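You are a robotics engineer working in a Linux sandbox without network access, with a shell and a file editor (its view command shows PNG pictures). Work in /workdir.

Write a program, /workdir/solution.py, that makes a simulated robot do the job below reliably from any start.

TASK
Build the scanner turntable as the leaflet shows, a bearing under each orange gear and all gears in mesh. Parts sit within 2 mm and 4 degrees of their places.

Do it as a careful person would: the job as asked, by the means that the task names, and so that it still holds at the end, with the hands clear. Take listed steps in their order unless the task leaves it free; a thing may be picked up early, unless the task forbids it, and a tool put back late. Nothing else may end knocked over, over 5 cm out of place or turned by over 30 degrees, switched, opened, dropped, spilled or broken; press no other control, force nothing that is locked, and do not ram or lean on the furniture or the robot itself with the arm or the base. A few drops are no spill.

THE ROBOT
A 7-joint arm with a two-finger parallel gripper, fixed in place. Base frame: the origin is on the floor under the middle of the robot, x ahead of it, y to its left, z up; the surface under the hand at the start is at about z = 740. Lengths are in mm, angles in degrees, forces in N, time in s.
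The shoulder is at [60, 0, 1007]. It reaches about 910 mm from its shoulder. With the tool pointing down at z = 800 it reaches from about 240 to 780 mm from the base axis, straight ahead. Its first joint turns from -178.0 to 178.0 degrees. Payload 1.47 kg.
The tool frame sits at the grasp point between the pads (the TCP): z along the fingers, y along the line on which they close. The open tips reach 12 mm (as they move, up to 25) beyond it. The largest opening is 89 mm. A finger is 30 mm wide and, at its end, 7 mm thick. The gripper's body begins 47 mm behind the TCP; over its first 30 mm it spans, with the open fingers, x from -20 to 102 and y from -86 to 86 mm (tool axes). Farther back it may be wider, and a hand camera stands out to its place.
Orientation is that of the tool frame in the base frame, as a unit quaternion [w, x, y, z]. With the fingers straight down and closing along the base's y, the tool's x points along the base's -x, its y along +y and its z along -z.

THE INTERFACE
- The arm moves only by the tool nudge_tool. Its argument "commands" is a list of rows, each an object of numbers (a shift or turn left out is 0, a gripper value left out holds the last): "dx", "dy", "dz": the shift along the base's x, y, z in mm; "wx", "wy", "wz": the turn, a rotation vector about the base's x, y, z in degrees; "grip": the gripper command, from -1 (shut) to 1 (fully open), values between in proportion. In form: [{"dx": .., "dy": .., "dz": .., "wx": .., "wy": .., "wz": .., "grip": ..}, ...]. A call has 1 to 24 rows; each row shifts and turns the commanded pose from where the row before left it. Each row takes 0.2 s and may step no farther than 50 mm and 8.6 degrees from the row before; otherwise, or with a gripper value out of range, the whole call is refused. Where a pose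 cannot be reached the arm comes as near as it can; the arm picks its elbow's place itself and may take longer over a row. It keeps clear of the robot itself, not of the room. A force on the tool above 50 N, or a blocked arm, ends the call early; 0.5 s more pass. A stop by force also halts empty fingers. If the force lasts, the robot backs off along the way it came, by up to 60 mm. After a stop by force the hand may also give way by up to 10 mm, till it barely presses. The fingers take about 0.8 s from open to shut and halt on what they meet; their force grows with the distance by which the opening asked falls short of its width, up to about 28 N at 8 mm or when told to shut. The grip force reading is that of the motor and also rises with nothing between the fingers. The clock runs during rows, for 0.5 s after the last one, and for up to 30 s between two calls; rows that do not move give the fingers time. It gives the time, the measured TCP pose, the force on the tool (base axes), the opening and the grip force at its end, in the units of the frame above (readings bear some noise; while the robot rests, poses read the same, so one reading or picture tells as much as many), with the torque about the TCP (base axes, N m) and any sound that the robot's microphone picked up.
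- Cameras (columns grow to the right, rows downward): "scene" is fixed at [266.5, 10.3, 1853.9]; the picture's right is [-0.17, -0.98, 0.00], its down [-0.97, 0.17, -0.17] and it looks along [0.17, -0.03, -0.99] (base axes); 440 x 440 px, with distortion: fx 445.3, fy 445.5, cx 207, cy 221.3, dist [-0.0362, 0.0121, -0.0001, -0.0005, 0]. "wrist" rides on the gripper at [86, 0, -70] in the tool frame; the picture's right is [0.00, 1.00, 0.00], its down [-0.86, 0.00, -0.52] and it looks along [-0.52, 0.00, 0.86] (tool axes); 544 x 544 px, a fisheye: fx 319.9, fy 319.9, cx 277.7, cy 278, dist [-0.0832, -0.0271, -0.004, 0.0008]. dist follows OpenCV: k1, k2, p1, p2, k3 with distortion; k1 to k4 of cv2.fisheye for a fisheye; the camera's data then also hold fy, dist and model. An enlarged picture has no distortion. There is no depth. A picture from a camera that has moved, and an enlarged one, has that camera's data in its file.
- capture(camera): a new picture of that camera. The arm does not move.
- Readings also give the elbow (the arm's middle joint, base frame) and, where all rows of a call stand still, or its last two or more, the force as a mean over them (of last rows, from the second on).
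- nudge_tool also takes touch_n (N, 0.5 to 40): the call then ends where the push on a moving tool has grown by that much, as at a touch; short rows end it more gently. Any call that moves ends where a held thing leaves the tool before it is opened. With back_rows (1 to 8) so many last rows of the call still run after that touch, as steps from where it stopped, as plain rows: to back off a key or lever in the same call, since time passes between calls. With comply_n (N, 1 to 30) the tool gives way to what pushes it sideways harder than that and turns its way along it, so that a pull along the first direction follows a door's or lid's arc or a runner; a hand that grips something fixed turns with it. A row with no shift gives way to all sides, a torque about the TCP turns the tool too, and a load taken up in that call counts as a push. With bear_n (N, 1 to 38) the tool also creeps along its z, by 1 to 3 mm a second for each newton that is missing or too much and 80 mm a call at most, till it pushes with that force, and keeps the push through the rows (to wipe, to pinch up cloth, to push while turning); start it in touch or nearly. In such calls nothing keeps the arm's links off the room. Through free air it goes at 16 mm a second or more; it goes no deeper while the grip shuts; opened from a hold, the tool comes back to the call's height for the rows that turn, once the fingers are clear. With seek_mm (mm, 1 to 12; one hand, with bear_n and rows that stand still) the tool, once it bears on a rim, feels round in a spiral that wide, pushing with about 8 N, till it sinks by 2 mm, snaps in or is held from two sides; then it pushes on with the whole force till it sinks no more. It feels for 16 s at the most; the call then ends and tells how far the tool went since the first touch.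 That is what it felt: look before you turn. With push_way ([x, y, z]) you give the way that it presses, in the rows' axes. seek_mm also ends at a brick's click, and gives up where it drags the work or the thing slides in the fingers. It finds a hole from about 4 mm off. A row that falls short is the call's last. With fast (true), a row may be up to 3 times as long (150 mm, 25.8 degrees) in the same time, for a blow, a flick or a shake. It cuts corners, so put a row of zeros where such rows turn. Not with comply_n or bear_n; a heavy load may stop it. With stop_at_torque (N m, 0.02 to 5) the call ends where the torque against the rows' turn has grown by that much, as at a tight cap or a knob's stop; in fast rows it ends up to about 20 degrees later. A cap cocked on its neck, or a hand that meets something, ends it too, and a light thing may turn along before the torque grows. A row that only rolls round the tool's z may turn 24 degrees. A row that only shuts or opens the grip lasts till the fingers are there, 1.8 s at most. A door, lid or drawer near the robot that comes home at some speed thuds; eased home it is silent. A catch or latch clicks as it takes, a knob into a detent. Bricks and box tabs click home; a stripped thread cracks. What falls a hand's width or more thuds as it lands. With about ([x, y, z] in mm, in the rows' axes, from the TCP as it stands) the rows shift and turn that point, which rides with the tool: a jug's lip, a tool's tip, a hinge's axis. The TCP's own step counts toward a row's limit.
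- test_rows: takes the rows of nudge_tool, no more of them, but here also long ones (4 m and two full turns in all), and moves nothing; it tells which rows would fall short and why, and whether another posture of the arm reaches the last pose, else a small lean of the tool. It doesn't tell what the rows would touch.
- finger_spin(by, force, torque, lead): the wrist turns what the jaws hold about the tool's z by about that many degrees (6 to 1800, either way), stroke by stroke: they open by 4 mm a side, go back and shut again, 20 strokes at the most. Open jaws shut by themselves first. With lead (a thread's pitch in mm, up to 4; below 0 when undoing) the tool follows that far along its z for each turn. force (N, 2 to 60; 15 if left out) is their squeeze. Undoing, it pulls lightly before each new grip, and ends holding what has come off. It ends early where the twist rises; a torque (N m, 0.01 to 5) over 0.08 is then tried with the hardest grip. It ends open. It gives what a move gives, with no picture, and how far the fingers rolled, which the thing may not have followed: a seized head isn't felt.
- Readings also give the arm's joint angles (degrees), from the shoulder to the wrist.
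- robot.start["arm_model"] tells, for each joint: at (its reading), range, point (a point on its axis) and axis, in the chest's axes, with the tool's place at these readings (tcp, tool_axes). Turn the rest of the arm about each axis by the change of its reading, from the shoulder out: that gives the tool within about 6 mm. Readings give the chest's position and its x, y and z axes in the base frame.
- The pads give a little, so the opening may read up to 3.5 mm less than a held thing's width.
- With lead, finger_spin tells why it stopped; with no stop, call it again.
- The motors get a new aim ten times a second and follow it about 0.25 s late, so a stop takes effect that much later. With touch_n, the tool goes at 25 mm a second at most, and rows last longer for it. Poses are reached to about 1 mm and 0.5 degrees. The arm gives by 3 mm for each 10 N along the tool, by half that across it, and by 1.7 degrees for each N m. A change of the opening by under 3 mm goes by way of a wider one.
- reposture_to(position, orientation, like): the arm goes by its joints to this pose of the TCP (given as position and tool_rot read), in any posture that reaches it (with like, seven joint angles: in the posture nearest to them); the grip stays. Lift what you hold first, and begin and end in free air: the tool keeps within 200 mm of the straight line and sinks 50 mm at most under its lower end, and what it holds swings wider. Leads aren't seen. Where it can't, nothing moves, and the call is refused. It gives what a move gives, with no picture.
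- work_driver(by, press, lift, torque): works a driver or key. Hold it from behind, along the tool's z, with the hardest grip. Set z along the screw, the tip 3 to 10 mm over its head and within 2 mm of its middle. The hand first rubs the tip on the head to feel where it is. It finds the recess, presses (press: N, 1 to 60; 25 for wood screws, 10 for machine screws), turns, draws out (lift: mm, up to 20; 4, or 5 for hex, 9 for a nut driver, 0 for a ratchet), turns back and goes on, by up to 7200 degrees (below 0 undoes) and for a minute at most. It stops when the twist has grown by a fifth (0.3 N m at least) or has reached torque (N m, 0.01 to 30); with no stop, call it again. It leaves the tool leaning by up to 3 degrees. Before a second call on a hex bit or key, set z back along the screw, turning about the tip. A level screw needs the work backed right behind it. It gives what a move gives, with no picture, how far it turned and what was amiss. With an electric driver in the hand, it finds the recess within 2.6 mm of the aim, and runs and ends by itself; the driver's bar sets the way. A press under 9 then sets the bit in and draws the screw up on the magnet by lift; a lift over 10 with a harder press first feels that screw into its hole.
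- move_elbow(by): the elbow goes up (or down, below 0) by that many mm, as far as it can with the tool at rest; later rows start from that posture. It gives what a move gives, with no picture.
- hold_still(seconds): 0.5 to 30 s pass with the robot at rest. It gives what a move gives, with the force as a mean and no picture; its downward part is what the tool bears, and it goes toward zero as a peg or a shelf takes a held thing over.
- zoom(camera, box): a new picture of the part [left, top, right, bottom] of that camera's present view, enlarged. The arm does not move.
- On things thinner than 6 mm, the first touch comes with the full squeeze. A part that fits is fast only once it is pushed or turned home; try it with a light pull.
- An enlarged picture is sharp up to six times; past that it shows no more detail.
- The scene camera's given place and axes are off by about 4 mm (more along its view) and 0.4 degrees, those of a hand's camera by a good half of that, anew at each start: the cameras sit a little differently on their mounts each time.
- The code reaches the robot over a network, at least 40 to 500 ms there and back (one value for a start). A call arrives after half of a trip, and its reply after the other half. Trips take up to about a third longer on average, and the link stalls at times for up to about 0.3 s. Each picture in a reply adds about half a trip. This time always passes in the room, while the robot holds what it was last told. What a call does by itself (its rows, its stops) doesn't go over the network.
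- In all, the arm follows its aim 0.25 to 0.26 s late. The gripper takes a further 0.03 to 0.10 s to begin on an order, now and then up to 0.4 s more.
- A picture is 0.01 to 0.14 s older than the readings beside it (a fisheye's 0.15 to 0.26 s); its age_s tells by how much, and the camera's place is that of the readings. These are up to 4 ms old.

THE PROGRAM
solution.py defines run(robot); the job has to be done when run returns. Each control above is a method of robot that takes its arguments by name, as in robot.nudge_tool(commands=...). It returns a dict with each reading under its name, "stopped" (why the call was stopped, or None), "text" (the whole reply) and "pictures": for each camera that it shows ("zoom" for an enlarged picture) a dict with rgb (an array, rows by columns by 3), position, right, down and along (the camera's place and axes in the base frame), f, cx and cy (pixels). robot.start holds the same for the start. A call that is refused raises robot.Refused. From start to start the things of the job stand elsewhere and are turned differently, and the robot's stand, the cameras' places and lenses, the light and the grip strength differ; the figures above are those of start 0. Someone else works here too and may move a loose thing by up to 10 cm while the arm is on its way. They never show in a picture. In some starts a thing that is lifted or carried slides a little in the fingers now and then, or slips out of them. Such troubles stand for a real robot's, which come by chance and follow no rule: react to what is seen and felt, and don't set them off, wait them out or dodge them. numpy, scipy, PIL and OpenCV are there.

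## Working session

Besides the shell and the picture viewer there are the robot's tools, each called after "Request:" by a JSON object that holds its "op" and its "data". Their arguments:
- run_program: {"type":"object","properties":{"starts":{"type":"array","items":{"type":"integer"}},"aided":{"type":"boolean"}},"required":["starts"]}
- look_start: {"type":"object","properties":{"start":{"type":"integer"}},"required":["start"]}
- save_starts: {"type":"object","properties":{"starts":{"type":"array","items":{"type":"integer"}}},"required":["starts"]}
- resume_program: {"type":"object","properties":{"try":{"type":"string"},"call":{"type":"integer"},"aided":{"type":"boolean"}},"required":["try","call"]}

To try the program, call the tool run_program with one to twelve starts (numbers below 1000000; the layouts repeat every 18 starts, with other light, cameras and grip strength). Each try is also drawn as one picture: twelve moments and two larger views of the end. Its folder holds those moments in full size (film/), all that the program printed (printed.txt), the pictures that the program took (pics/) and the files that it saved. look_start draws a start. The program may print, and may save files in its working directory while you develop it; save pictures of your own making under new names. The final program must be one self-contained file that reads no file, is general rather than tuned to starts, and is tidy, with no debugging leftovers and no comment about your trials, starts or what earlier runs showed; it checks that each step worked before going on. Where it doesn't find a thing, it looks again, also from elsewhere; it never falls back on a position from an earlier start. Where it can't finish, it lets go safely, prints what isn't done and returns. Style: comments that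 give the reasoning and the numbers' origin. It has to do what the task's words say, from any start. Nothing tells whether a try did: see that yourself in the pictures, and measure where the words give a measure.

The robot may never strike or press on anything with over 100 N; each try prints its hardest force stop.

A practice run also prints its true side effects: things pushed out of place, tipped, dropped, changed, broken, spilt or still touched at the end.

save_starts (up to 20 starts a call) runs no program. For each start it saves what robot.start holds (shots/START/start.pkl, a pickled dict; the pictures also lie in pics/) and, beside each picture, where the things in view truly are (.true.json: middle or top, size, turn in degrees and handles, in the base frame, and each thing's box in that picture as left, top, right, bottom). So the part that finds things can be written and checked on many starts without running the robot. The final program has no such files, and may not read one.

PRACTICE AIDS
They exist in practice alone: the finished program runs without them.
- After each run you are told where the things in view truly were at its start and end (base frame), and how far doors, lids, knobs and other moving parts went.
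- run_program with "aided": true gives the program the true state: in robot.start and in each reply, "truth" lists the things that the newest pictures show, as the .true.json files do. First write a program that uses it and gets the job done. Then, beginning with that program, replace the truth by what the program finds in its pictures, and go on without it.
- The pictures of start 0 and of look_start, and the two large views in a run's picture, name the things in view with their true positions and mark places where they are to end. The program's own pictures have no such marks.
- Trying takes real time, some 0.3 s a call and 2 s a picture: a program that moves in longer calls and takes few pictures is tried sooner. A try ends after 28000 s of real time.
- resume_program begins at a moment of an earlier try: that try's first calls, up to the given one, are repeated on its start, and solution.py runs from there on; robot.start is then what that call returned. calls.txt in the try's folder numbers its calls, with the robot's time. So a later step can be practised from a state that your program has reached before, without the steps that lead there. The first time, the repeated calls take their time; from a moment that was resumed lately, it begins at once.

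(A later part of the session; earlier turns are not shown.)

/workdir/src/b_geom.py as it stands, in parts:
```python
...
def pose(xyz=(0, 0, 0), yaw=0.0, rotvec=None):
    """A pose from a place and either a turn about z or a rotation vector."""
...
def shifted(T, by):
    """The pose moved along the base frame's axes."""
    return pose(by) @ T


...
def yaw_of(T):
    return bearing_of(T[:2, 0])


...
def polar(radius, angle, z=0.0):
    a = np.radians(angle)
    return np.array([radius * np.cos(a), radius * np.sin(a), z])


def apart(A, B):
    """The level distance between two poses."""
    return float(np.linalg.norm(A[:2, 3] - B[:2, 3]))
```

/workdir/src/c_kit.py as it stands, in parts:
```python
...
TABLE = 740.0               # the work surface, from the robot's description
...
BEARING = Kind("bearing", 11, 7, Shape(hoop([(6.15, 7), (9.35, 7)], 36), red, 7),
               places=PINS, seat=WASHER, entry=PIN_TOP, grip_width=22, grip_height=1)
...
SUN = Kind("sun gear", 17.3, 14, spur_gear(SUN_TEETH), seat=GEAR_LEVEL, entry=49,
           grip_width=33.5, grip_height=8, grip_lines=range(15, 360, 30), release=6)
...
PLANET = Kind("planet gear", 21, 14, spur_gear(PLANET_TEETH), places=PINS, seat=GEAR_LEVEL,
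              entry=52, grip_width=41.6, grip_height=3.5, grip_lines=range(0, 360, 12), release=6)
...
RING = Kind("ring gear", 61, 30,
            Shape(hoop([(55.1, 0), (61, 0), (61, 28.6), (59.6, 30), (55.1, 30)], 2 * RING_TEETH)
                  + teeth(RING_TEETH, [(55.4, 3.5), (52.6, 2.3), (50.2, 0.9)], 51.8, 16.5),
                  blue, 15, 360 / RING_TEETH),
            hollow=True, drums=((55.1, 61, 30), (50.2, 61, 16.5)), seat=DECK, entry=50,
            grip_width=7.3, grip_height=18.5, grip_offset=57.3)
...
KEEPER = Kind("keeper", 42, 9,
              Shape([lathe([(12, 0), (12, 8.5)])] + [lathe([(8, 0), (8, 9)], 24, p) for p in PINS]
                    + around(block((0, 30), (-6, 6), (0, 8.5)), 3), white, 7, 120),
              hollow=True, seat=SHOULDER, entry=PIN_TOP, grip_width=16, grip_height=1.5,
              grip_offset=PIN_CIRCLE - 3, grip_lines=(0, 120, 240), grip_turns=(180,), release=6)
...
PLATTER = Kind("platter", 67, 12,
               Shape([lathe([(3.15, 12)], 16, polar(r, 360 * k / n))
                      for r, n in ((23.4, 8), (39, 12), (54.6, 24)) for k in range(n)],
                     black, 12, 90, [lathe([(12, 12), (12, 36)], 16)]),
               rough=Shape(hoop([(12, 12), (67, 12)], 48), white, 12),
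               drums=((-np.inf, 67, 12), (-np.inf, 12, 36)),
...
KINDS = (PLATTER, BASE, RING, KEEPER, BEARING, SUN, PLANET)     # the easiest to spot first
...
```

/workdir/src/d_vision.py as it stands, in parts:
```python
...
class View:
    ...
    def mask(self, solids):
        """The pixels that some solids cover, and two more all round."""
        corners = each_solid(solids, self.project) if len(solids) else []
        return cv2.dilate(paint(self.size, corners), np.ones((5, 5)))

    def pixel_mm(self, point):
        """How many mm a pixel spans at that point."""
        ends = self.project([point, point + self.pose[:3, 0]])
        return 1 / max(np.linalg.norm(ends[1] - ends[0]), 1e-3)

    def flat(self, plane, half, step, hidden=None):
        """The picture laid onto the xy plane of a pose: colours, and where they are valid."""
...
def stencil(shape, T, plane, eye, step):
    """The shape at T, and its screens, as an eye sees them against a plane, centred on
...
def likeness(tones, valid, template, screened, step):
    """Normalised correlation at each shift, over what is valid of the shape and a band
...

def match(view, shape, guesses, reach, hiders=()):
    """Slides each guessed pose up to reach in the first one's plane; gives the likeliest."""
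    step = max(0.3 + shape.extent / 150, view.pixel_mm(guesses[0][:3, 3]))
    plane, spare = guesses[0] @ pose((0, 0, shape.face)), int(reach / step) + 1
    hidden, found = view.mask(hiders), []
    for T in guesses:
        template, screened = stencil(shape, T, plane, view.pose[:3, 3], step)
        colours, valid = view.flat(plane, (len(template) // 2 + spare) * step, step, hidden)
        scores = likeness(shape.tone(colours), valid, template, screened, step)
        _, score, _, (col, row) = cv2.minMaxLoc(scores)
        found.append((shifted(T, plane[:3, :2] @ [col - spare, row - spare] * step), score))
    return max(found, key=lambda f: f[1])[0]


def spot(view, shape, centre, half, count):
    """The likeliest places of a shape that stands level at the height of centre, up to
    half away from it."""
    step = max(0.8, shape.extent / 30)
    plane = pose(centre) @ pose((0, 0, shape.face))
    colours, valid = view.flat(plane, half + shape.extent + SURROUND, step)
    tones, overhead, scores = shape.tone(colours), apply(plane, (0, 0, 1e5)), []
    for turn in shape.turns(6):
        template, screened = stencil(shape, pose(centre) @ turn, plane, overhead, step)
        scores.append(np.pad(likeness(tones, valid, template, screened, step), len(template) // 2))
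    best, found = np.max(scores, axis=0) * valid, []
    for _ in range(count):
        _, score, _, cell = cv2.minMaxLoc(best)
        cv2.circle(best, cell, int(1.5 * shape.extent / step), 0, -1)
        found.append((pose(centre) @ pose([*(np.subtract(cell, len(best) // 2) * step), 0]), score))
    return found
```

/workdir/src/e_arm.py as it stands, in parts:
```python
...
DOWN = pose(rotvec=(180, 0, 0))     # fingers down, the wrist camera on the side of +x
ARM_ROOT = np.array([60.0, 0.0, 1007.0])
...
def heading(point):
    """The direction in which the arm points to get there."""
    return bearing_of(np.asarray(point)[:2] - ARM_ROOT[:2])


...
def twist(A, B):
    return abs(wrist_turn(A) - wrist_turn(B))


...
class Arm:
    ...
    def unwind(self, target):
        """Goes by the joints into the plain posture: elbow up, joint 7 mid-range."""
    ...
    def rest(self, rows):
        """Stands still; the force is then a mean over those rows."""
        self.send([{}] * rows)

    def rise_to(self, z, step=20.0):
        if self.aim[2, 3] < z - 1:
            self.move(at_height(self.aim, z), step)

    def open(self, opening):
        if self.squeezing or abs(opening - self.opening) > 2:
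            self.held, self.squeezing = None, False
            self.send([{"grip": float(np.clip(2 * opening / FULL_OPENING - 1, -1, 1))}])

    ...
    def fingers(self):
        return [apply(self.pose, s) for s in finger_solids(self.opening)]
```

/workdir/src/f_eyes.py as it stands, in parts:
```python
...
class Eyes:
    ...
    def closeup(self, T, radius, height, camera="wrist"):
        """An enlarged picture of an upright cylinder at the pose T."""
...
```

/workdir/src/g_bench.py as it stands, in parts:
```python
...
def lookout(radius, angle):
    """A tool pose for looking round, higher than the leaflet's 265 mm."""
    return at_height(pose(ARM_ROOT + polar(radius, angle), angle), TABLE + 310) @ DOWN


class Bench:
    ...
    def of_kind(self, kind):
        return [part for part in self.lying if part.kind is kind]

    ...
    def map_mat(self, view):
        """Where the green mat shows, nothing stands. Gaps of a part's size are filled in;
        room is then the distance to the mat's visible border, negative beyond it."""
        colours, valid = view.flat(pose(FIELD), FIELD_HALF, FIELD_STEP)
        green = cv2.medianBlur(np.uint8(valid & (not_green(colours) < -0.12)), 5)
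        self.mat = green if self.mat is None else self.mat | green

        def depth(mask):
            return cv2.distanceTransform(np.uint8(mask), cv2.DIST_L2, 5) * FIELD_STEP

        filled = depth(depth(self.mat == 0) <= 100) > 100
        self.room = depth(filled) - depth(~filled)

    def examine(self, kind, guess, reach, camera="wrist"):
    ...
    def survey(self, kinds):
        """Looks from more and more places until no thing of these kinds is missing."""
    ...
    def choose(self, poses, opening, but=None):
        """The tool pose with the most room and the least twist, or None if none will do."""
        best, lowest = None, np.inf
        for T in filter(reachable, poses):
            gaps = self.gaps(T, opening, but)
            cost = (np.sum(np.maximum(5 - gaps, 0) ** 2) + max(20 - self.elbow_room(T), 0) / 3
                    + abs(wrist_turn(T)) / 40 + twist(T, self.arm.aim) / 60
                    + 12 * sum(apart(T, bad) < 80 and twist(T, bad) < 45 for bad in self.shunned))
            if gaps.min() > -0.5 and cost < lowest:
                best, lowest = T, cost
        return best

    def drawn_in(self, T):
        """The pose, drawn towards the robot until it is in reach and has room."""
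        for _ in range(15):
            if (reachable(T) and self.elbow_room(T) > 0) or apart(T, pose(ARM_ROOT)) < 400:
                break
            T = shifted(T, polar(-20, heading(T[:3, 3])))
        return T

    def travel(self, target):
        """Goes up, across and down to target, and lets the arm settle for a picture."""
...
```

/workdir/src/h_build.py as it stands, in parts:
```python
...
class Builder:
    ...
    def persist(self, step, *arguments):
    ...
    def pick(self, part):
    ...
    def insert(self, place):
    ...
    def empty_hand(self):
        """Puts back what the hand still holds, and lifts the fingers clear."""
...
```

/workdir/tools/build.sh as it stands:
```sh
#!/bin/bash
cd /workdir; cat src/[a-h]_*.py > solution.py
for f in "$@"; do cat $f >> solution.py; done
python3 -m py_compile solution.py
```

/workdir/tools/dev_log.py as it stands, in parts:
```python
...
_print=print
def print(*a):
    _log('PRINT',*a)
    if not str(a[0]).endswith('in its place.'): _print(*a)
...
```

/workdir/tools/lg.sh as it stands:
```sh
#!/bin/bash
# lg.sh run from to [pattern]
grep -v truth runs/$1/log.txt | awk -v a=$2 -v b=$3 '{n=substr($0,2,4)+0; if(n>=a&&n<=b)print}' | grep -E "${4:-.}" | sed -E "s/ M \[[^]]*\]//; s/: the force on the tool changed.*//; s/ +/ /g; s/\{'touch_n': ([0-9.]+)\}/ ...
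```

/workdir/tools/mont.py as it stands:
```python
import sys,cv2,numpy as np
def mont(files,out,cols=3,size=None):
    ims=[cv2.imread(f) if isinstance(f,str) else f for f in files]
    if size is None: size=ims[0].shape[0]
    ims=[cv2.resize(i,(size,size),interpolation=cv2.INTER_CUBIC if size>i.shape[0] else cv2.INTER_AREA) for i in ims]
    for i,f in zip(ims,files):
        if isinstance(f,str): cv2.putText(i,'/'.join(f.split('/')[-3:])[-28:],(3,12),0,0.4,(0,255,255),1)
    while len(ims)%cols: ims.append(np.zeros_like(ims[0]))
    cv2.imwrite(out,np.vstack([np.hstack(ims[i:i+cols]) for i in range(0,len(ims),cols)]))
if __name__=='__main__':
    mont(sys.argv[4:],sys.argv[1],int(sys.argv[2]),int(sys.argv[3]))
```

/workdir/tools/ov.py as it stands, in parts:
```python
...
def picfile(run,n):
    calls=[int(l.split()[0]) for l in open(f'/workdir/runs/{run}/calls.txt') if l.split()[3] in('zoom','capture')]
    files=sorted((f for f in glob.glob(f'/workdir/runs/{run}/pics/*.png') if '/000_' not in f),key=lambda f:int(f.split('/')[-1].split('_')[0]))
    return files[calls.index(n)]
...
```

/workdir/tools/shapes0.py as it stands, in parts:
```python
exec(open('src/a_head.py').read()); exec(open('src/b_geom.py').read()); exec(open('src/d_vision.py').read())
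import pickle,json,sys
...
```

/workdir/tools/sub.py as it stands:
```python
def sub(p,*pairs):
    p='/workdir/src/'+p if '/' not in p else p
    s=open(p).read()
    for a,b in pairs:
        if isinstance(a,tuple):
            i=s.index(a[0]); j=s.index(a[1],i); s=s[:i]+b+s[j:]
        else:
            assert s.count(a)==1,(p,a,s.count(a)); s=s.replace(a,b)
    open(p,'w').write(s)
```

Request:
{"op": "run_program", "data": {"starts": [15,16,5,6,7,8,9,10], "aided": true}}

```text
start 15: the program ran to its end; ended at 373 s after 230 calls; force stops 0; side effects: none; picture: runs/019_start15/film.png
truly, at the start (base frame, mm): turntable base middle [666.0, 45.0, 770.0], turned -6.0 degrees; ball bearing middle [430.0, 50.0, 743.0], turned 75.0 degrees; planet gear middle [529.0, -75.0, 747.0], turned -137.0 degrees; ball bearing middle [633.0, 239.0, 743.0], turned 146.0 degrees; planet gear middle [519.0, 13.0, 747.0], turned 87.0 degrees; ball bearing middle [576.0, 158.0, 743.0], turned 130.0 degrees; planet gear middle [567.0, -233.0, 747.0], turned 176.0 degrees; sun gear middle [527.0, 101.0, 747.0], turned -114.0 degrees; ring gear middle [594.0, 362.0, 755.0], turned 36.0 degrees; gear keeper middle [494.0, 208.0, 744.0], turned 139.0 degrees; turntable platter middle [700.0, -140.0, 758.0], turned 6.0 degrees
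truly, at the end (base frame, mm): turntable platter middle [667.0, 45.0, 814.0], turned -36.0 degrees; leaflet middle [923.0, 60.0, 873.0], turned -92.0 degrees; magnifying glass middle [870.0, -270.0, 749.0], turned 176.0 degrees; stepper driver middle [614.0, -370.0, 756.0], turned -86.0 degrees; stepper driver middle [566.0, -369.0, 756.0], turned -93.0 degrees
The turntable is built.
calls 230 t 373.3 cpu 27

start 16: the program ran to its end; ended at 322 s after 236 calls; force stops 0; side effects: none; picture: runs/019_start16/film.png
truly, at the start (base frame, mm): turntable base middle [663.0, 94.0, 770.0], turned -88.0 degrees; ball bearing middle [801.0, 275.0, 743.0], turned 10.0 degrees; planet gear middle [536.0, 136.0, 747.0], turned 170.0 degrees; ball bearing middle [476.0, 69.0, 743.0], turned -63.0 degrees; planet gear middle [537.0, -29.0, 747.0], turned 115.0 degrees; ball bearing middle [571.0, 205.0, 743.0], turned -132.0 degrees; planet gear middle [558.0, -190.0, 747.0], turned -28.0 degrees; sun gear middle [471.0, 166.0, 747.0], turned 57.0 degrees; ring gear middle [640.0, 444.0, 755.0], turned 175.0 degrees; gear keeper middle [707.0, 254.0, 744.0], turned 12.0 degrees; turntable platter middle [690.0, -106.0, 758.0], turned 6.0 degrees
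truly, at the end (base frame, mm): turntable base middle [663.0, 93.0, 770.0], turned -89.0 degrees; turntable platter middle [662.0, 93.0, 814.0], turned -39.0 degrees; leaflet middle [974.0, 115.0, 873.0], turned -91.0 degrees; stepper driver middle [616.0, -319.0, 756.0], turned -93.0 degrees; stepper driver middle [664.0, -320.0, 756.0], turned -86.0 degrees
Trying again: a finger met something beside the ring gear.
The turntable is built.
calls 236 t 322.2 cpu 24

start 5: the program ran to its end; ended at 332 s after 227 calls; force stops 0; side effects: none; picture: runs/019_start5/film.png
truly, at the start (base frame, mm): turntable base middle [696.0, 75.0, 770.0], turned 115.0 degrees; ball bearing middle [540.0, 270.0, 743.0], turned -153.0 degrees; planet gear middle [483.0, -13.0, 747.0], turned -144.0 degrees; ball bearing middle [628.0, 232.0, 743.0], turned -134.0 degrees; planet gear middle [404.0, 17.0, 747.0], turned 25.0 degrees; ball bearing middle [533.0, -93.0, 743.0], turned -122.0 degrees; planet gear middle [384.0, -120.0, 747.0], turned -19.0 degrees; sun gear middle [518.0, 105.0, 747.0], turned 129.0 degrees; ring gear middle [612.0, 375.0, 755.0], turned 99.0 degrees; gear keeper middle [454.0, 254.0, 744.0], turned 144.0 degrees; turntable platter middle [712.0, -127.0, 758.0], turned 33.0 degrees
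truly, at the end (base frame, mm): turntable base middle [696.0, 76.0, 770.0], turned 115.0 degrees; turntable platter middle [698.0, 77.0, 814.0], turned 40.0 degrees; leaflet middle [920.0, 16.0, 873.0], turned -89.0 degrees; magnifying glass middle [870.0, -270.0, 749.0], turned 176.0 degrees
The turntable is built.
calls 227 t 331.4 cpu 21

start 6: the program ran to its end; ended at 384 s after 258 calls; force stops 0; side effects: none; picture: runs/019_start6/film.png
truly, at the start (base frame, mm): turntable base middle [604.0, 99.0, 770.0], turned -81.0 degrees; ball bearing middle [473.0, 152.0, 743.0], turned -137.0 degrees; planet gear middle [452.0, -81.0, 747.0], turned -104.0 degrees; ball bearing middle [391.0, 26.0, 743.0], turned 146.0 degrees; planet gear middle [451.0, 72.0, 747.0], turned -164.0 degrees; ball bearing middle [723.0, 105.0, 743.0], turned 103.0 degrees; planet gear middle [497.0, -174.0, 747.0], turned -179.0 degrees; sun gear middle [410.0, 396.0, 747.0], turned -58.0 degrees; ring gear middle [622.0, 318.0, 755.0], turned 163.0 degrees; gear keeper middle [462.0, 248.0, 744.0], turned 18.0 degrees; turntable platter middle [628.0, -82.0, 758.0], turned 0.0 degrees
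truly, at the end (base frame, mm): turntable base middle [605.0, 99.0, 770.0], turned -81.0 degrees; turntable platter middle [605.0, 99.0, 814.0], turned -41.0 degrees; leaflet middle [859.0, 120.0, 873.0], turned -90.0 degrees; magnifying glass middle [820.0, -220.0, 749.0], turned 176.0 degrees; stepper driver middle [516.0, -319.0, 756.0], turned -93.0 degrees; stepper driver middle [564.0, -320.0, 756.0], turned -86.0 degrees
Trying again: the planet gear is not where it was.
The turntable is built.
calls 258 t 384.0 cpu 25

start 7: the program ran to its end; ended at 395 s after 226 calls; force stops 0; side effects: none; picture: runs/019_start7/film.png
truly, at the start (base frame, mm): turntable base middle [586.0, 192.0, 770.0], turned 57.0 degrees; ball bearing middle [391.0, 67.0, 743.0], turned -82.0 degrees; planet gear middle [701.0, -58.0, 747.0], turned 96.0 degrees; ball bearing middle [658.0, 37.0, 743.0], turned 164.0 degrees; planet gear middle [383.0, 128.0, 747.0], turned 144.0 degrees; ball bearing middle [725.0, 103.0, 743.0], turned 93.0 degrees; planet gear middle [431.0, -10.0, 747.0], turned 146.0 degrees; sun gear middle [468.0, 388.0, 747.0], turned 164.0 degrees; ring gear middle [629.0, 398.0, 755.0], turned 160.0 degrees; gear keeper middle [432.0, 219.0, 744.0], turned 73.0 degrees; turntable platter middle [565.0, -73.0, 758.0], turned -13.0 degrees
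truly, at the end (base frame, mm): turntable base middle [586.0, 192.0, 770.0], turned 56.0 degrees; turntable platter middle [587.0, 192.0, 814.0], turned 12.0 degrees; leaflet middle [858.0, 129.0, 873.0], turned -88.0 degrees
The turntable is built.
calls 226 t 394.7 cpu 20

start 8: the program ran to its end; ended at 346 s after 246 calls; force stops 0; side effects: none; picture: runs/019_start8/film.png
truly, at the start (base frame, mm): turntable base middle [595.0, 240.0, 770.0], turned -97.0 degrees; ball bearing middle [654.0, 388.0, 743.0], turned 178.0 degrees; planet gear middle [720.0, 305.0, 747.0], turned -146.0 degrees; ball bearing middle [730.0, 192.0, 743.0], turned -180.0 degrees; planet gear middle [460.0, -8.0, 747.0], turned 68.0 degrees; ball bearing middle [475.0, 245.0, 743.0], turned -62.0 degrees; planet gear middle [440.0, 113.0, 747.0], turned 116.0 degrees; sun gear middle [449.0, 343.0, 747.0], turned -94.0 degrees; ring gear middle [530.0, 490.0, 755.0], turned -102.0 degrees; gear keeper middle [360.0, 225.0, 744.0], turned 53.0 degrees; turntable platter middle [605.0, -41.0, 758.0], turned 10.0 degrees
truly, at the end (base frame, mm): turntable base middle [594.0, 241.0, 770.0], turned -96.0 degrees; turntable platter middle [595.0, 240.0, 814.0], turned -66.0 degrees; leaflet middle [866.0, 220.0, 873.0], turned -89.0 degrees
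The turntable is built.
calls 246 t 346.0 cpu 22

start 9: the program ran to its end; ended at 310 s after 265 calls; force stops 0; side effects: none; picture: runs/019_start9/film.png
truly, at the start (base frame, mm): turntable base middle [594.0, 52.0, 770.0], turned -85.0 degrees; ball bearing middle [480.0, -63.0, 743.0], turned 75.0 degrees; planet gear middle [401.0, -166.0, 747.0], turned 85.0 degrees; ball bearing middle [732.0, 100.0, 743.0], turned 10.0 degrees; planet gear middle [350.0, 22.0, 747.0], turned 68.0 degrees; ball bearing middle [398.0, -59.0, 743.0], turned 77.0 degrees; planet gear middle [494.0, -136.0, 747.0], turned -99.0 degrees; sun gear middle [448.0, 218.0, 747.0], turned -145.0 degrees; ring gear middle [637.0, 325.0, 755.0], turned 23.0 degrees; gear keeper middle [446.0, 35.0, 744.0], turned -109.0 degrees; turntable platter middle [667.0, -119.0, 758.0], turned -93.0 degrees; stepper driver middle [516.0, -369.0, 756.0], turned -93.0 degrees; stepper driver middle [564.0, -370.0, 756.0], turned -86.0 degrees; antistatic pad middle [540.0, -400.0, 742.0], turned -90.0 degrees; stepper driver middle [518.0, -428.0, 756.0], turned -96.0 degrees; stepper driver middle [563.0, -430.0, 756.0], turned -83.0 degrees
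truly, at the end (base frame, mm): turntable base middle [594.0, 52.0, 770.0], turned -85.0 degrees; ball bearing middle [580.0, 22.0, 779.0], turned 105.0 degrees; planet gear middle [401.0, -166.0, 747.0], turned 85.0 degrees; ball bearing middle [575.0, 80.0, 779.0], turned -171.0 degrees; planet gear middle [350.0, 22.0, 747.0], turned 68.0 degrees; ball bearing middle [628.0, 55.0, 779.0], turned 91.0 degrees; planet gear middle [494.0, -136.0, 747.0], turned -99.0 degrees; sun gear middle [609.0, 70.0, 791.0], turned 177.0 degrees; ring gear middle [637.0, 325.0, 755.0], turned 23.0 degrees; gear keeper middle [446.0, 35.0, 744.0], turned -109.0 degrees; turntable platter middle [667.0, -119.0, 758.0], turned -93.0 degrees; leaflet middle [872.0, 68.0, 873.0], turned -88.0 degrees; magnifying glass middle [820.0, -270.0, 749.0], turned 176.0 degrees
Looking where it fell: the part slipped out of the fingers.
Trying again: the sun gear is not in its seat.
Trying again: the sun gear is not where it was.
Trying again: the sun gear is not where it was.
Trying again: the sun gear is not where it was.
Trying again: the sun gear is not where it was.
Stopped: the sun gear is not where it was.
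Not done: sun gear, planet gear, planet gear, planet gear, ring gear, keeper, platter.
calls 265 t 309.5 cpu 37

start 10: the program ran to its end; ended at 482 s after 260 calls; force stops 0; side effects: none; picture: runs/019_start10/film.png
truly, at the start (base frame, mm): turntable base middle [627.0, -16.0, 770.0], turned 104.0 degrees; ball bearing middle [452.0, 177.0, 743.0], turned -44.0 degrees; planet gear middle [383.0, -300.0, 747.0], turned -144.0 degrees; ball bearing middle [776.0, 64.0, 743.0], turned 72.0 degrees; planet gear middle [551.0, -163.0, 747.0], turned -171.0 degrees; ball bearing middle [457.0, -99.0, 743.0], turned -74.0 degrees; planet gear middle [506.0, -261.0, 747.0], turned -155.0 degrees; sun gear middle [517.0, 131.0, 747.0], turned -147.0 degrees; ring gear middle [604.0, 298.0, 755.0], turned 175.0 degrees; gear keeper middle [734.0, 196.0, 744.0], turned -3.0 degrees; turntable platter middle [689.0, -236.0, 758.0], turned 16.0 degrees; stepper driver middle [566.0, -469.0, 756.0], turned -93.0 degrees; stepper driver middle [568.0, -528.0, 756.0], turned -96.0 degrees; antistatic pad middle [590.0, -500.0, 742.0], turned -90.0 degrees; stepper driver middle [614.0, -470.0, 756.0], turned -86.0 degrees
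truly, at the end (base frame, mm): turntable base middle [627.0, -14.0, 770.0], turned 104.0 degrees; ring gear middle [628.0, -15.0, 789.0], turned 135.0 degrees; turntable platter middle [628.0, -15.0, 814.0], turned 19.0 degrees; leaflet middle [926.0, -23.0, 873.0], turned -90.0 degrees
Looking where it fell: the part slipped out of the fingers.
Trying again: the bearing is not in its seat.
Trying again: the bearing is not where it was.
The turntable is built.
calls 260 t 481.6 cpu 26
```

```bash
cd /workdir && cat > tools/ev.sh <<'E'
#!/bin/bash
# ev.sh run pattern before after [regex]: the log around the first event
n=$(grep "$2" runs/$1/log.txt | head -1 | cut -c2-4); bash tools/lg.sh $1 $((n-$3)) $((n+$4)) "${5:-nudge|PRINT|< |> (pick|insert|wiggle|search)}"
E
bash tools/ev.sh 019_start16 "finger met" 5 8; echo; bash tools/ev.sh 019_start9 "slipped" 6 3;  grep "truth sun" runs/019_start9/log.txt | tail -1; echo; bash tools/ev.sh 019_start10 "slipped" 6 28; grep "truth ball" runs/019_start10/log.txt | cut -c12- | sort | uniq -c | sort -k1 -n | tail -12; bash tools/ev.sh 019_start6 "not where" 4 3 "fit|<|PRINT"
```

```text
[173 236] nudge 1 [678.6, 34.1, 883.2] F [-0.1, -0.2, -0.5] w 23.7 j7 -100.1 
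[174 239] nudge 15 [593.2, 466.1, 839.4] F [0.5, 0.2, 0.7] w 23.7 j7 -22.7 
[175 240] nudge 3 [594.4, 467.1, 814.5] F [-0.6, 0.4, 1.0] w 23.7 j7 -22.4 
[176 240] < examine (640.55,443.72,740.00) y4.1 t0.0
[177 242] nudge 3 [590.6, 469.1, 804.4] F [-0.2, -2.7, 1.8] w 23.7 j7 -22.4 
[178 243] nudge 7 t4 [590.6, 469.5, 804.5] F [-0.5, -0.7, 0.0] w 23.7 j7 -22.6 stopped in row 3
[178 243] PRINT Trying again: a finger met something beside the ring gear.
[179 245] nudge 5 [589.1, 468.4, 850.4] F [0.2, 0.0, -0.4] w 23.7 j7 -22.2 
[179 245] > pick ring gear
[180 247] nudge 7 [655.6, 387.3, 838.3] F [0.1, -0.6, 0.3] w 23.7 j7 17.0 
[181 248] nudge 3 [654.4, 388.8, 815.6] F [0.4, 0.1, 0.0] w 23.7 j7 16.9 
[182 248] < examine (640.27,443.82,740.00) y4.8 t0.0
[183 250] nudge 3 [655.1, 388.8, 803.4] F [-0.1, -0.2, 0.5] w 23.7 j7 16.4 
[184 252] nudge 7 t4 [654.8, 388.5, 783.4] F [-0.4, -0.4, -0.1] w 23.7 j7 16.3 
[185 253] nudge 1 [654.8, 388.5, 783.4] F [1.0, 0.0, -0.2] w 7.3 j7 16.3 
[185 253] > insert 
[186 254] nudge 3 [655.2, 389.3, 858.3] F [-0.1, 0.6, -0.9] w 7.3 j7 16.8 

[104 154] nudge 1 [448.7, 218.6, 773.1] F [-0.1, 0.3, -0.4] w 33.3 j7 22.1 
[104 154] > insert 
[105 156] nudge 3 [448.6, 216.6, 846.3] F [-0.5, 0.3, -0.4] w 33.3 j7 13.2 
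[106 159] nudge 10 [594.4, 54.3, 847.9] F [0.5, 0.3, 0.8] w 33.3 j7 33.3 
[107 159] < measure (594.73,52.76,740.00) y-115.6 t0.0
[109 163] nudge 10 [595.5, 52.9, 849.1] F [-0.7, 0.3, 0.4] w 0.0 j7 -21.0 stopped in row 10: the held thing left the tool; the commanded pose is now the measured one 
[110 164] nudge 3 [595.7, 52.7, 849.0] F [0.5, 0.3, 0.3] w 0.0 j7 -21.0 
[110 164] PRINT Looking where it fell: the part slipped out of the fingers.
[111 165] nudge 1 [595.7, 52.7, 849.0] F [-0.6, -0.5, 0.0] w 8.1 j7 -21.0 
[112 166] nudge 1 [595.9, 52.6, 851.3] F [0.7, 0.6, -0.3] w 8.1 j7 -21.1 
[113 168] nudge 5 [547.4, 17.6, 884.6] F [-0.3, -0.2, -0.6] w 8.1 j7 -29.9 
[263   304]       truth sun gear [609.0, 70.0, 791.0] 177.0 90

[ 51 96] nudge 8 [456.5, 174.4, 837.9] F [-0.5, -0.1, 1.4] w 37.6 j7 7.0 
[ 52 98] nudge 4 [456.1, 175.7, 791.1] F [-0.2, -0.1, 0.2] w 37.6 j7 11.0 
[ 53 98] < examine (452.75,176.77,740.00) y-0.1 t0.0
[ 54 100] nudge 3 [452.4, 176.2, 780.8] F [-0.3, 0.8, 0.6] w 37.6 j7 12.2 
[ 55 102] nudge 5 t4 [451.9, 176.9, 766.8] F [0.8, 0.4, -1.0] w 37.6 j7 14.3 
[ 56 103] nudge 1 [452.1, 176.9, 766.5] F [-0.1, 0.5, -0.9] w 21.7 j7 14.4 
[ 56 103] > insert 
[ 57 105] nudge 3 [452.6, 177.1, 840.6] F [-0.8, 0.8, 0.0] w 0.2 j7 6.9 
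[ 57 105] PRINT Looking where it fell: the part slipped out of the fingers.
[ 58 107] nudge 1 [452.9, 177.3, 840.6] F [0.1, 0.8, -0.2] w 8.1 j7 6.9 
[ 59 108] nudge 1 [452.4, 177.0, 850.1] F [-0.8, 0.0, 0.2] w 8.1 j7 6.2 
[ 60 111] nudge 10 [569.6, -9.3, 884.9] F [0.8, -0.4, 0.1] w 8.1 j7 7.5 
[ 61 111] < measure (627.58,-15.34,740.00) y-46.1 t0.0
[ 62 115] nudge 12 [610.6, -73.2, 885.9] F [-0.3, 0.1, 0.0] w 8.1 j7 -73.5 
[ 63 115] < measure (628.20,-15.19,740.00) y-46.1 t0.0
[ 63 115] PRINT Trying again: the bearing is not in its seat.
[ 63 115] > search wrist 
[ 65 115] < examine None
[ 66 115] < examine None
[ 67 115] < examine None
[ 68 124] nudge 19 [301.6, -342.2, 1050.6] F [-0.1, -0.5, 0.6] w 8.1 j7 0.4 
[ 68 124] > search scene 
[ 70 124] < examine (457.58,174.66,740.00) y0.0 t0.0
[ 70 124] > pick bearing
[ 71 128] nudge 1 [301.7, -342.1, 1050.6] F [0.0, 0.0, -0.7] w 38.0 j7 0.3 
[ 72 133] nudge 20 [459.1, 176.1, 839.2] F [-0.2, -0.6, 0.2] w 38.0 j7 9.1 
[ 73 135] nudge 4 [458.1, 174.6, 792.3] F [0.0, -0.1, -0.3] w 38.0 j7 16.4 
[ 74 135] < examine None
[ 74 135] > search wrist 
[ 76 135] < examine (517.48,234.17,740.00) y0.1 t0.0
[ 76 135] PRINT Trying again: the bearing is not where it was.
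[ 77 140] nudge 6 [455.9, 174.6, 849.3] F [-0.2, 0.1, -0.6] w 38.0 j7 7.1 
[ 77 140] > pick bearing
[ 78 141] nudge 3 [516.4, 233.1, 837.9] F [-0.5, 0.2, 0.0] w 38.0 j7 11.6 
[ 79 143] nudge 4 [518.0, 234.4, 793.4] F [-0.1, -0.4, -0.1] w 38.0 j7 15.0 
[ 80 143] < examine (517.32,234.68,740.00) y0.3 t0.0
[ 81 146] nudge 3 [517.2, 235.0, 780.6] F [-0.4, 0.9, -0.3] w 38.0 j7 15.7 
[ 82 148] nudge 5 t4 [517.2, 235.3, 766.6] F [-0.7, -0.6, 0.9] w 38.0 j7 16.5 
[ 83 149] nudge 1 [517.0, 235.3, 765.6] F [0.6, -0.1, 0.6] w 22.0 j7 16.6 
[ 83 149] > insert 
[ 84 151] nudge 3 [516.9, 236.0, 839.6] F [0.1, 0.4, -0.5] w 22.0 j7 11.7 
[ 85 154] nudge 11 [637.4, 18.1, 840.0] F [0.3, 0.4, 0.1] w 22.0 j7 24.1 
      8        truth ball bearing [636.0, 17.0, 779.0] -56.0 0
      8        truth ball bearing [637.0, 18.0, 779.0] -55.0 0
      8        truth ball bearing [637.0, 18.0, 779.0] -58.0 0
      8        truth ball bearing [650.0, -39.0, 779.0] -65.0 0
     12        truth ball bearing [595.0, -23.0, 779.0] -89.0 0
     12        truth ball bearing [636.0, 18.0, 779.0] -57.0 0
     12        truth ball bearing [651.0, -38.0, 779.0] -65.0 0
     16        truth ball bearing [595.0, -23.0, 779.0] -91.0 0
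     19        truth ball bearing [457.0, -99.0, 743.0] -74.0 0
     19        truth ball bearing [650.0, -40.0, 779.0] -66.0 0
     23        truth ball bearing [452.0, 177.0, 743.0] -44.0 0
     38        truth ball bearing [776.0, 64.0, 743.0] 72.0 0
[141 214] fit 141 planet gear F (581.85,-109.39,737.03) y5.2 t7.3 0.12 #123
[141 214] < examine None
[142 214] fit 142 planet gear F (415.19,-126.20,742.91) y4.7 t9.3 0.17 #124
[142 214] < examine None
[143 214] fit 143 planet gear F (202.24,195.72,740.00) y9.6 t0.0 0.00 #125
[143 214] < examine None
[144 214] fit 144 planet gear F (577.13,-100.65,747.89) y6.7 t6.0 0.10 #126
[144 214] < examine None
[144 214] PRINT Trying again: the planet gear is not where it was.
[147 218] fit 147 planet gear F (411.14,-129.85,739.74) y-8.3 t0.2 0.99 #127
[147 218] fit 147 planet gear L (411.35,-129.72,740.00) y-8.3 t0.0 0.99 #128
[147 218] < examine (411.35,-129.72,740.00) y-8.3 t0.0
```

```bash
cd /workdir && bash tools/lg.sh 019_start9 113 140 "sun gear|<|PRINT" | head -30; python - <<'E'
import cv2,sys,glob
sys.path.insert(0,'tools')
from ov import *
calls=[int(l.split()[0]) for l in open('runs/019_start9/calls.txt') if l.split()[3] in('zoom','capture')]
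cs=[c for c in calls if c>=107][:8]; print(cs)
ims=[np.uint8(255*(cv2.imread(picfile('019_start9',c))/255.)**0.7) for c in cs]
mont(ims,'view/m.png',4,400)
E
```

```text
[114 168] fit 114 sun gear L (594.93,52.70,776.00) y-115.7 t0.0 0.04 #104
[114 168] fit 114 sun gear L (596.51,54.70,776.00) y-108.4 t0.0 0.06 #105
[114 168] fit 114 sun gear L (593.85,55.36,776.00) y-131.5 t0.0 0.06 #106
[114 168] fit 114 sun gear L (595.56,54.68,776.00) y-123.7 t0.0 0.05 #107
[114 168] < measure (595.07,52.99,740.00) y-115.6 t0.0
[114 168] fit 114 sun gear F (596.22,57.78,786.00) y-113.7 t6.9 0.09 #108
[114 168] fit 114 sun gear F (596.61,57.79,788.53) y-113.5 t5.5 0.10 #109
[114 168] fit 114 sun gear F (597.26,57.02,789.80) y-112.1 t3.5 0.09 #110
[116 171] fit 116 sun gear L (594.54,55.87,776.00) y-115.2 t0.0 0.02 #114
[116 171] fit 116 sun gear L (595.99,54.51,776.00) y-109.0 t0.0 0.02 #115
[116 171] fit 116 sun gear L (595.50,52.43,776.00) y-131.0 t0.0 0.00 #116
[116 171] fit 116 sun gear L (592.96,53.39,776.00) y-122.0 t0.0 0.01 #117
[116 171] < measure (594.83,52.77,740.00) y-115.6 t0.0
[116 171] fit 116 sun gear F (594.66,58.17,776.98) y-116.2 t0.3 0.03 #118
[116 171] fit 116 sun gear F (595.65,56.37,783.58) y-115.8 t0.7 0.04 #119
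[116 171] fit 116 sun gear F (600.29,54.52,791.54) y-101.3 t1.3 0.04 #120
[116 171] PRINT Trying again: the sun gear is not in its seat.
[117 171] > examine sun gear wrist
[118 171] fit 118 sun gear F (603.12,79.87,742.49) y-8.4 t2.5 0.15 #121
[118 171] < examine None
[118 171] > examine sun gear wrist
[119 171] fit 119 sun gear F (609.17,73.60,775.88) y-5.7 t8.9 0.10 #122
[119 171] < examine None
[119 171] > examine sun gear wrist
[120 171] fit 120 sun gear F (500.02,-123.14,747.74) y5.8 t8.5 0.69 #123
[120 171] < examine (500.02,-123.14,747.74) y5.8 t8.5
[120 171] > examine sun gear wrist
[121 171] fit 121 sun gear F (624.51,-87.67,752.50) y18.0 t14.6 0.29 #124
[121 171] < examine None
[121 171] > examine sun gear wrist
[107, 108, 114, 116, 117, 118, 119, 120]
```

View /workdir/view/m.png

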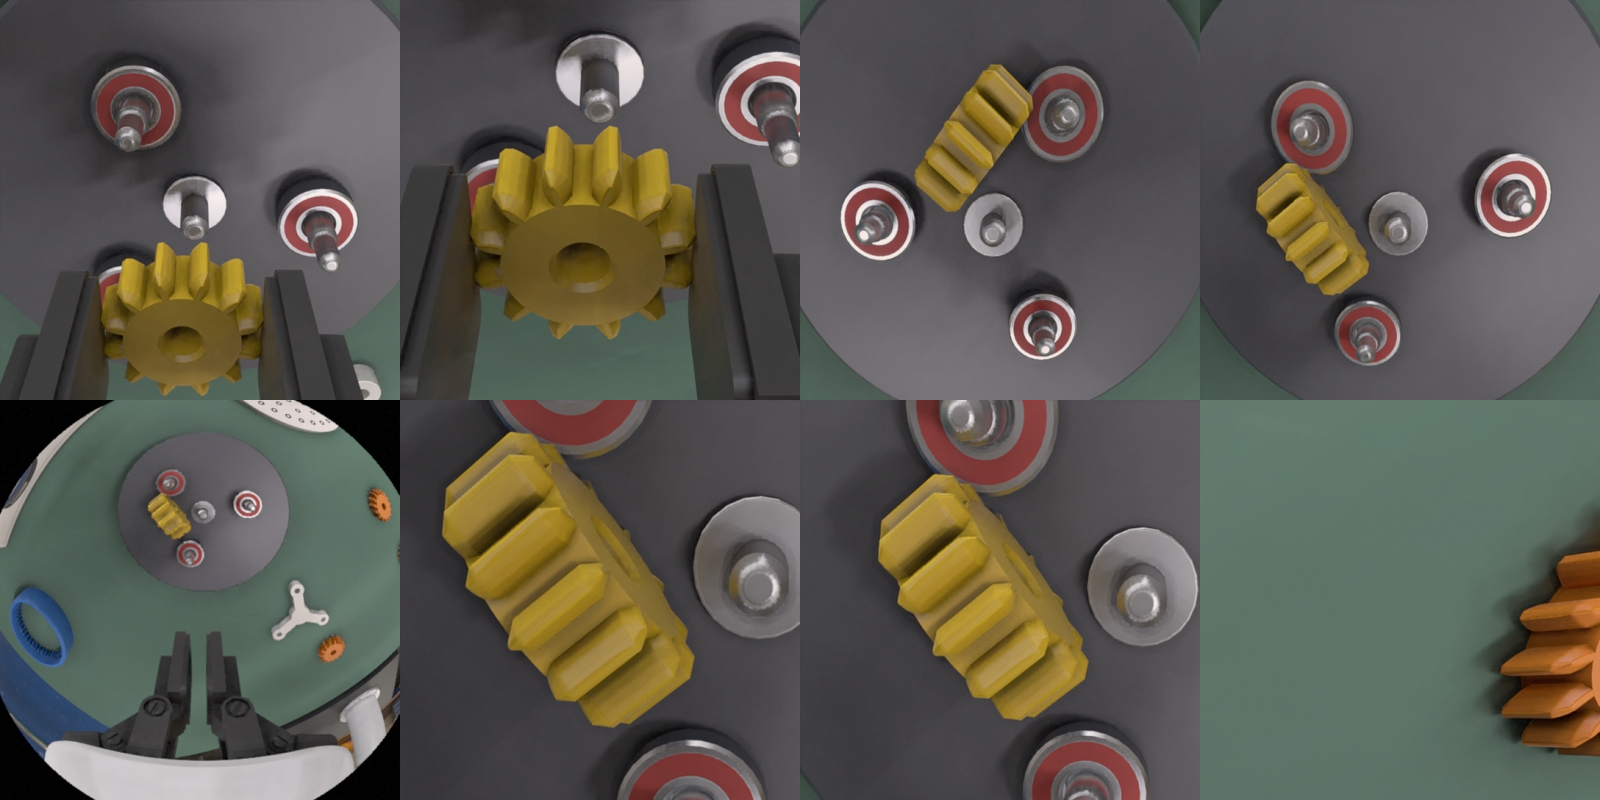

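```bash
cd /workdir && cp -r src src_v1 && python - <<'E'
import sys; sys.path.insert(0,'tools')
from sub import sub
sub('d_vision.py',
(("def match(view, shape, guesses","def spot("),
'''def slide(view, shape, guesses, reach, hiders=()):
    """Slides each guessed pose, up to reach in the first one's plane, to where it is
    likeliest; gives each with its score."""
    step = max(0.3 + shape.extent / 150, view.pixel_mm(guesses[0][:3, 3]))
    plane, spare = guesses[0] @ pose((0, 0, shape.face)), int(reach / step) + 1
    if plane[2, 2] < 0.8:       # so steep a plane might be seen edge-on
        plane = pose(plane[:3, 3])
    hidden, found = view.mask(hiders), []
    for T in guesses:
        template, screened = stencil(shape, T, plane, view.pose[:3, 3], step)
        colours, valid = view.flat(plane, (len(template) // 2 + spare) * step, step, hidden)
        scores = likeness(shape.tone(colours), valid, template, screened, step)
        _, score, _, (col, row) = cv2.minMaxLoc(scores)
        found.append((shifted(T, plane[:3, :2] @ [col - spare, row - spare] * step), score))
    return found


def match(view, shape, guesses, reach, hiders=()):
    return max(slide(view, shape, guesses, reach, hiders), key=lambda found: found[1])[0]


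'''))
sub('g_bench.py',
("""        filled = depth(depth(self.mat == 0) <= 100) > 100
        self.room = depth(filled) - depth(~filled)
""","""        filled = depth(depth(np.pad(self.mat, 30) == 0) <= 100) > 100
        self.room = (depth(filled) - depth(~filled))[30:-30, 30:-30]
"""),
("twist(T, self.arm.aim) / 60","np.sqrt(twist(T, self.arm.aim)) / 4"))
E
cat > tools/dev_drop.py <<'E'


# ======================= DEV: drop collection =======================
def _run0(robot):
    b=Builder(robot); arm,bench=b.arm,b.bench
    arm.unwind(lookout(450,5)); bench.survey(KINDS); b.persist(b.calibrate); b.persist(b.overlook)
    rng=np.random.default_rng(int(robot.start['position'][0]*10)); data=[]
    def views(kind):
        arm.rise_to(TABLE+150)
        tr=robot.capture(camera='wrist')['truth']
        name={'bearing':'ball bearing','keeper':'gear keeper','platter':'turntable platter'}.get(kind.name,kind.name)
        c=[t for t in tr if t['name']==name and not any(np.linalg.norm(np.subtract(t['centre'],d['truth']['centre']))<6 for d in data) and not any(np.linalg.norm(np.array(t['centre'])[:2]-p.pose[:2,3])<14 for p in bench.of_kind(kind))]
        if not c: _print('lost',name); return
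        t=min(c,key=lambda t:np.linalg.norm(np.array(t['centre'])[:2]-arm.pose[:2,3]))
        _print(name,(np.array(t['centre'])-b.turntable.pose[:3,3]).round(),t['tilt'])
        m=np.array(t['centre'])+rng.normal(0,6,3); V=[]
        for turn in (-110,0,110):
            bench.travel(bench.drawn_in(pose((*m[:2],TABLE+150),heading(m)+turn)@DOWN))
            v=b.eyes.closeup(pose(m-(0,0,20)),kind.radius+25,40); V.append((v.lens,v.pose,arm.fingers()))
        data.append(dict(kind=kind.name,truth=t,guess=m,views=V)); _pk.dump(data,open('drops.pkl','wb'))
    for kind,r in ((BEARING,30),(PLANET,66),(BEARING,70),(PLANET,73),(SUN,22),(BEARING,36),(PLANET,40),(KEEPER,70),(RING,70),(PLATTER,75)):
        try:
            b.pick(min(bench.of_kind(kind),key=lambda p:apart(p.pose,pose(ARM_ROOT))))
            a=yaw_of(b.turntable.pose)+120*len(data)+rng.normal(0,5) if r<50 else rng.uniform(100,260)
            at=b.turntable.pose[:3,3]+polar(r,a,76+(15 if r>50 and len(data)>6 else 0))
            bench.travel(shifted(arm.aim,at-(arm.aim@bench.carried.pose)[:3,3]))
            arm.open(arm.opening+15); bench.carried=None; arm.rest(3)
            views(kind)
        except Setback as e: _print(e); b.empty_hand()
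E
bash tools/build.sh tools/dev_log.py tools/dev_drop.py
```

```text
(no output)
```

Request:
{"op": "run_program", "data": {"starts": [0,2,5,7], "aided": true}}

```text
start 0: the program ran to its end; ended at 382 s after 221 calls; force stops 0; side effects: none; picture: runs/020_start0/film.png
truly, at the start (base frame, mm): turntable base middle [569.0, 20.0, 770.0], turned 88.0 degrees; ball bearing middle [507.0, 290.0, 743.0], turned 14.0 degrees; planet gear middle [308.0, -276.0, 747.0], turned -132.0 degrees; ball bearing middle [511.0, -325.0, 743.0], turned 72.0 degrees; planet gear middle [524.0, -244.0, 747.0], turned 104.0 degrees; ball bearing middle [425.0, -25.0, 743.0], turned -30.0 degrees; planet gear middle [499.0, -124.0, 747.0], turned 174.0 degrees; sun gear middle [416.0, 179.0, 747.0], turned 13.0 degrees; ring gear middle [676.0, 279.0, 755.0], turned 176.0 degrees; gear keeper middle [362.0, 63.0, 744.0], turned -13.0 degrees; turntable platter middle [658.0, -235.0, 758.0], turned 20.0 degrees
truly, at the end (base frame, mm): turntable base middle [569.0, 20.0, 770.0], turned 88.0 degrees; ball bearing middle [507.0, 87.0, 743.0], turned 33.0 degrees; planet gear middle [504.0, 139.0, 747.0], turned -163.0 degrees; ball bearing middle [622.0, -8.0, 777.0], turned 106.0 degrees; planet gear middle [699.0, 144.0, 747.0], turned 124.0 degrees; ball bearing middle [547.0, 8.0, 777.0], turned 115.0 degrees; planet gear middle [519.0, 233.0, 747.0], turned 124.0 degrees; sun gear middle [414.0, 178.0, 747.0], turned 13.0 degrees; ring gear middle [499.0, -66.0, 773.0], turned 171.0 degrees; gear keeper middle [550.0, -108.0, 744.0], turned 3.0 degrees; turntable platter middle [425.0, -131.0, 777.0], turned 37.0 degrees; stepper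 driver middle [516.0, -469.0, 756.0], turned -93.0 degrees; stepper driver middle [564.0, -470.0, 756.0], turned -86.0 degrees; antistatic pad middle [540.0, -500.0, 742.0], turned -90.0 degrees; stepper driver middle [518.0, -528.0, 756.0], turned -96.0 degrees; stepper driver middle [563.0, -530.0, 756.0], turned -83.0 degrees
ball bearing [-23. -12.  37.] 180
planet gear [-66. 119.   7.] 180
ball bearing [-63.  67.   3.] 180
planet gear [-51. 213.   7.] 0
the part slipped out of the fingers
ball bearing [ 52. -28.  37.] 180
planet gear [129. 124.   7.] 0
gear keeper [ -20. -128.    4.] 180
ring gear [-71. -86.  33.] 18
turntable platter [-145. -151.   37.] 17
calls 221 t 381.6 cpu 14

start 2: the program ran to its end; ended at 343 s after 215 calls; force stops 0; side effects: none; picture: runs/020_start2/film.png
truly, at the start (base frame, mm): turntable base middle [630.0, 26.0, 770.0], turned -72.0 degrees; ball bearing middle [467.0, 49.0, 743.0], turned 18.0 degrees; planet gear middle [374.0, -7.0, 747.0], turned 20.0 degrees; ball bearing middle [409.0, -143.0, 743.0], turned -73.0 degrees; planet gear middle [762.0, -47.0, 747.0], turned 121.0 degrees; ball bearing middle [474.0, -167.0, 743.0], turned 180.0 degrees; planet gear middle [546.0, -266.0, 747.0], turned 70.0 degrees; sun gear middle [761.0, 102.0, 747.0], turned -94.0 degrees; ring gear middle [691.0, 216.0, 755.0], turned 102.0 degrees; gear keeper middle [563.0, 242.0, 744.0], turned -94.0 degrees; turntable platter middle [665.0, -215.0, 758.0], turned 93.0 degrees
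truly, at the end (base frame, mm): turntable base middle [630.0, 26.0, 770.0], turned -72.0 degrees; ball bearing middle [598.0, -12.0, 777.0], turned -163.0 degrees; planet gear middle [593.0, 158.0, 747.0], turned 2.0 degrees; ball bearing middle [628.0, 43.0, 779.0], turned -168.0 degrees; planet gear middle [758.0, 67.0, 747.0], turned 115.0 degrees; ball bearing middle [457.0, -185.0, 743.0], turned -177.0 degrees; planet gear middle [500.0, 144.0, 747.0], turned 26.0 degrees; sun gear middle [581.0, -2.0, 791.0], turned 150.0 degrees; ring gear middle [579.0, -14.0, 780.0], turned 93.0 degrees; gear keeper middle [596.0, -75.0, 744.0], turned 150.0 degrees; turntable platter middle [509.0, -125.0, 758.0], turned 84.0 degrees; stepper driver middle [566.0, -419.0, 756.0], turned -93.0 degrees; stepper driver middle [614.0, -420.0, 756.0], turned -86.0 degrees; antistatic pad middle [590.0, -450.0, 742.0], turned -90.0 degrees; stepper driver middle [568.0, -478.0, 756.0], turned -96.0 degrees; stepper driver middle [613.0, -480.0, 756.0], turned -83.0 degrees
ball bearing [-6. 11. 44.] 128
planet gear [-37. 133.   7.] 180
the bearing is not where it was
planet gear [-130.  119.    7.] 180
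sun gear [-49. -25.  51.] 90
ball bearing [-32. -38.  37.] 180
planet gear [128.  42.   7.] 0
gear keeper [ -34. -100.    4.] 0
ring gear [-51. -39.  40.] 26
turntable platter [-121. -150.   18.] 0
calls 215 t 342.3 cpu 15

start 5: the program ran to its end; ended at 358 s after 221 calls; force stops 0; side effects: none; picture: runs/020_start5/film.png
truly, at the start (base frame, mm): turntable base middle [696.0, 75.0, 770.0], turned 115.0 degrees; ball bearing middle [540.0, 270.0, 743.0], turned -153.0 degrees; planet gear middle [483.0, -13.0, 747.0], turned -144.0 degrees; ball bearing middle [628.0, 232.0, 743.0], turned -134.0 degrees; planet gear middle [404.0, 17.0, 747.0], turned 25.0 degrees; ball bearing middle [533.0, -93.0, 743.0], turned -122.0 degrees; planet gear middle [384.0, -120.0, 747.0], turned -19.0 degrees; sun gear middle [518.0, 105.0, 747.0], turned 129.0 degrees; ring gear middle [612.0, 375.0, 755.0], turned 99.0 degrees; gear keeper middle [454.0, 254.0, 744.0], turned 144.0 degrees; turntable platter middle [712.0, -127.0, 758.0], turned 33.0 degrees
truly, at the end (base frame, mm): turntable base middle [696.0, 75.0, 770.0], turned 115.0 degrees; ball bearing middle [595.0, 139.0, 743.0], turned -98.0 degrees; planet gear middle [582.0, -41.0, 747.0], turned 168.0 degrees; ball bearing middle [656.0, 217.0, 743.0], turned -142.0 degrees; planet gear middle [565.0, 102.0, 747.0], turned 132.0 degrees; ball bearing middle [690.0, 55.0, 777.0], turned -74.0 degrees; planet gear middle [597.0, 158.0, 752.0], turned 123.0 degrees; sun gear middle [725.0, 154.0, 757.0], turned 132.0 degrees; ring gear middle [698.0, 153.0, 777.0], turned 87.0 degrees; gear keeper middle [588.0, 74.0, 755.0], turned 122.0 degrees; turntable platter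 middle [607.0, 54.0, 786.0], turned 42.0 degrees; leaflet middle [920.0, 16.0, 873.0], turned -89.0 degrees; magnifying glass middle [870.0, -270.0, 749.0], turned 176.0 degrees; stepper driver middle [614.0, -370.0, 756.0], turned -86.0 degrees; stepper driver middle [566.0, -369.0, 756.0], turned -93.0 degrees
ball bearing [ -6. -21.  37.] 180
planet gear [-108.   12.    7.] 180
ball bearing [-101.   63.    3.] 0
planet gear [-99.  82.  12.] 165
sun gear [41. 88. 17.] 90
ball bearing [-40. 141.   3.] 180
planet gear [-114. -117.    7.] 0
gear keeper [-87.   8.  18.] 48
ring gear [ 2. 77. 37.] 23
turntable platter [-89. -22.  46.] 27
calls 221 t 357.5 cpu 13

start 7: the program ran to its end; ended at 412 s after 220 calls; force stops 0; side effects: none; picture: runs/020_start7/film.png
truly, at the start (base frame, mm): turntable base middle [586.0, 192.0, 770.0], turned 57.0 degrees; ball bearing middle [391.0, 67.0, 743.0], turned -82.0 degrees; planet gear middle [701.0, -58.0, 747.0], turned 96.0 degrees; ball bearing middle [658.0, 37.0, 743.0], turned 164.0 degrees; planet gear middle [383.0, 128.0, 747.0], turned 144.0 degrees; ball bearing middle [725.0, 103.0, 743.0], turned 93.0 degrees; planet gear middle [431.0, -10.0, 747.0], turned 146.0 degrees; sun gear middle [468.0, 388.0, 747.0], turned 164.0 degrees; ring gear middle [629.0, 398.0, 755.0], turned 160.0 degrees; gear keeper middle [432.0, 219.0, 744.0], turned 73.0 degrees; turntable platter middle [565.0, -73.0, 758.0], turned -13.0 degrees
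truly, at the end (base frame, mm): turntable base middle [586.0, 192.0, 770.0], turned 57.0 degrees; ball bearing middle [564.0, 188.0, 777.0], turned 117.0 degrees; planet gear middle [485.0, 280.0, 747.0], turned 91.0 degrees; planet gear middle [513.0, 78.0, 747.0], turned 151.0 degrees; ball bearing middle [616.0, 208.0, 779.0], turned 104.0 degrees; planet gear middle [556.0, 107.0, 747.0], turned 119.0 degrees; sun gear middle [594.0, 175.0, 787.0], turned -48.0 degrees; ring gear middle [580.0, 76.0, 773.0], turned 173.0 degrees; gear keeper middle [450.0, 150.0, 744.0], turned 142.0 degrees; turntable platter middle [473.0, 161.0, 780.0], turned -19.0 degrees; leaflet middle [858.0, 129.0, 873.0], turned -88.0 degrees
ball bearing [-22.  -4.  37.] 180
planet gear [ -65. -111.    7.] 180
ball bearing [-108.  -73.    3.] 180
planet gear [-30. -85.   7.] 180
sun gear [ 6. -4. 50.] 128
ball bearing [30. 16. 39.] 0
planet gear [-101.   88.    7.] 0
gear keeper [-128.  -42.    7.] 172
ring gear [ -10. -108.   34.] 19
turntable platter [-113.  -31.   40.] 12
calls 220 t 410.9 cpu 12
```

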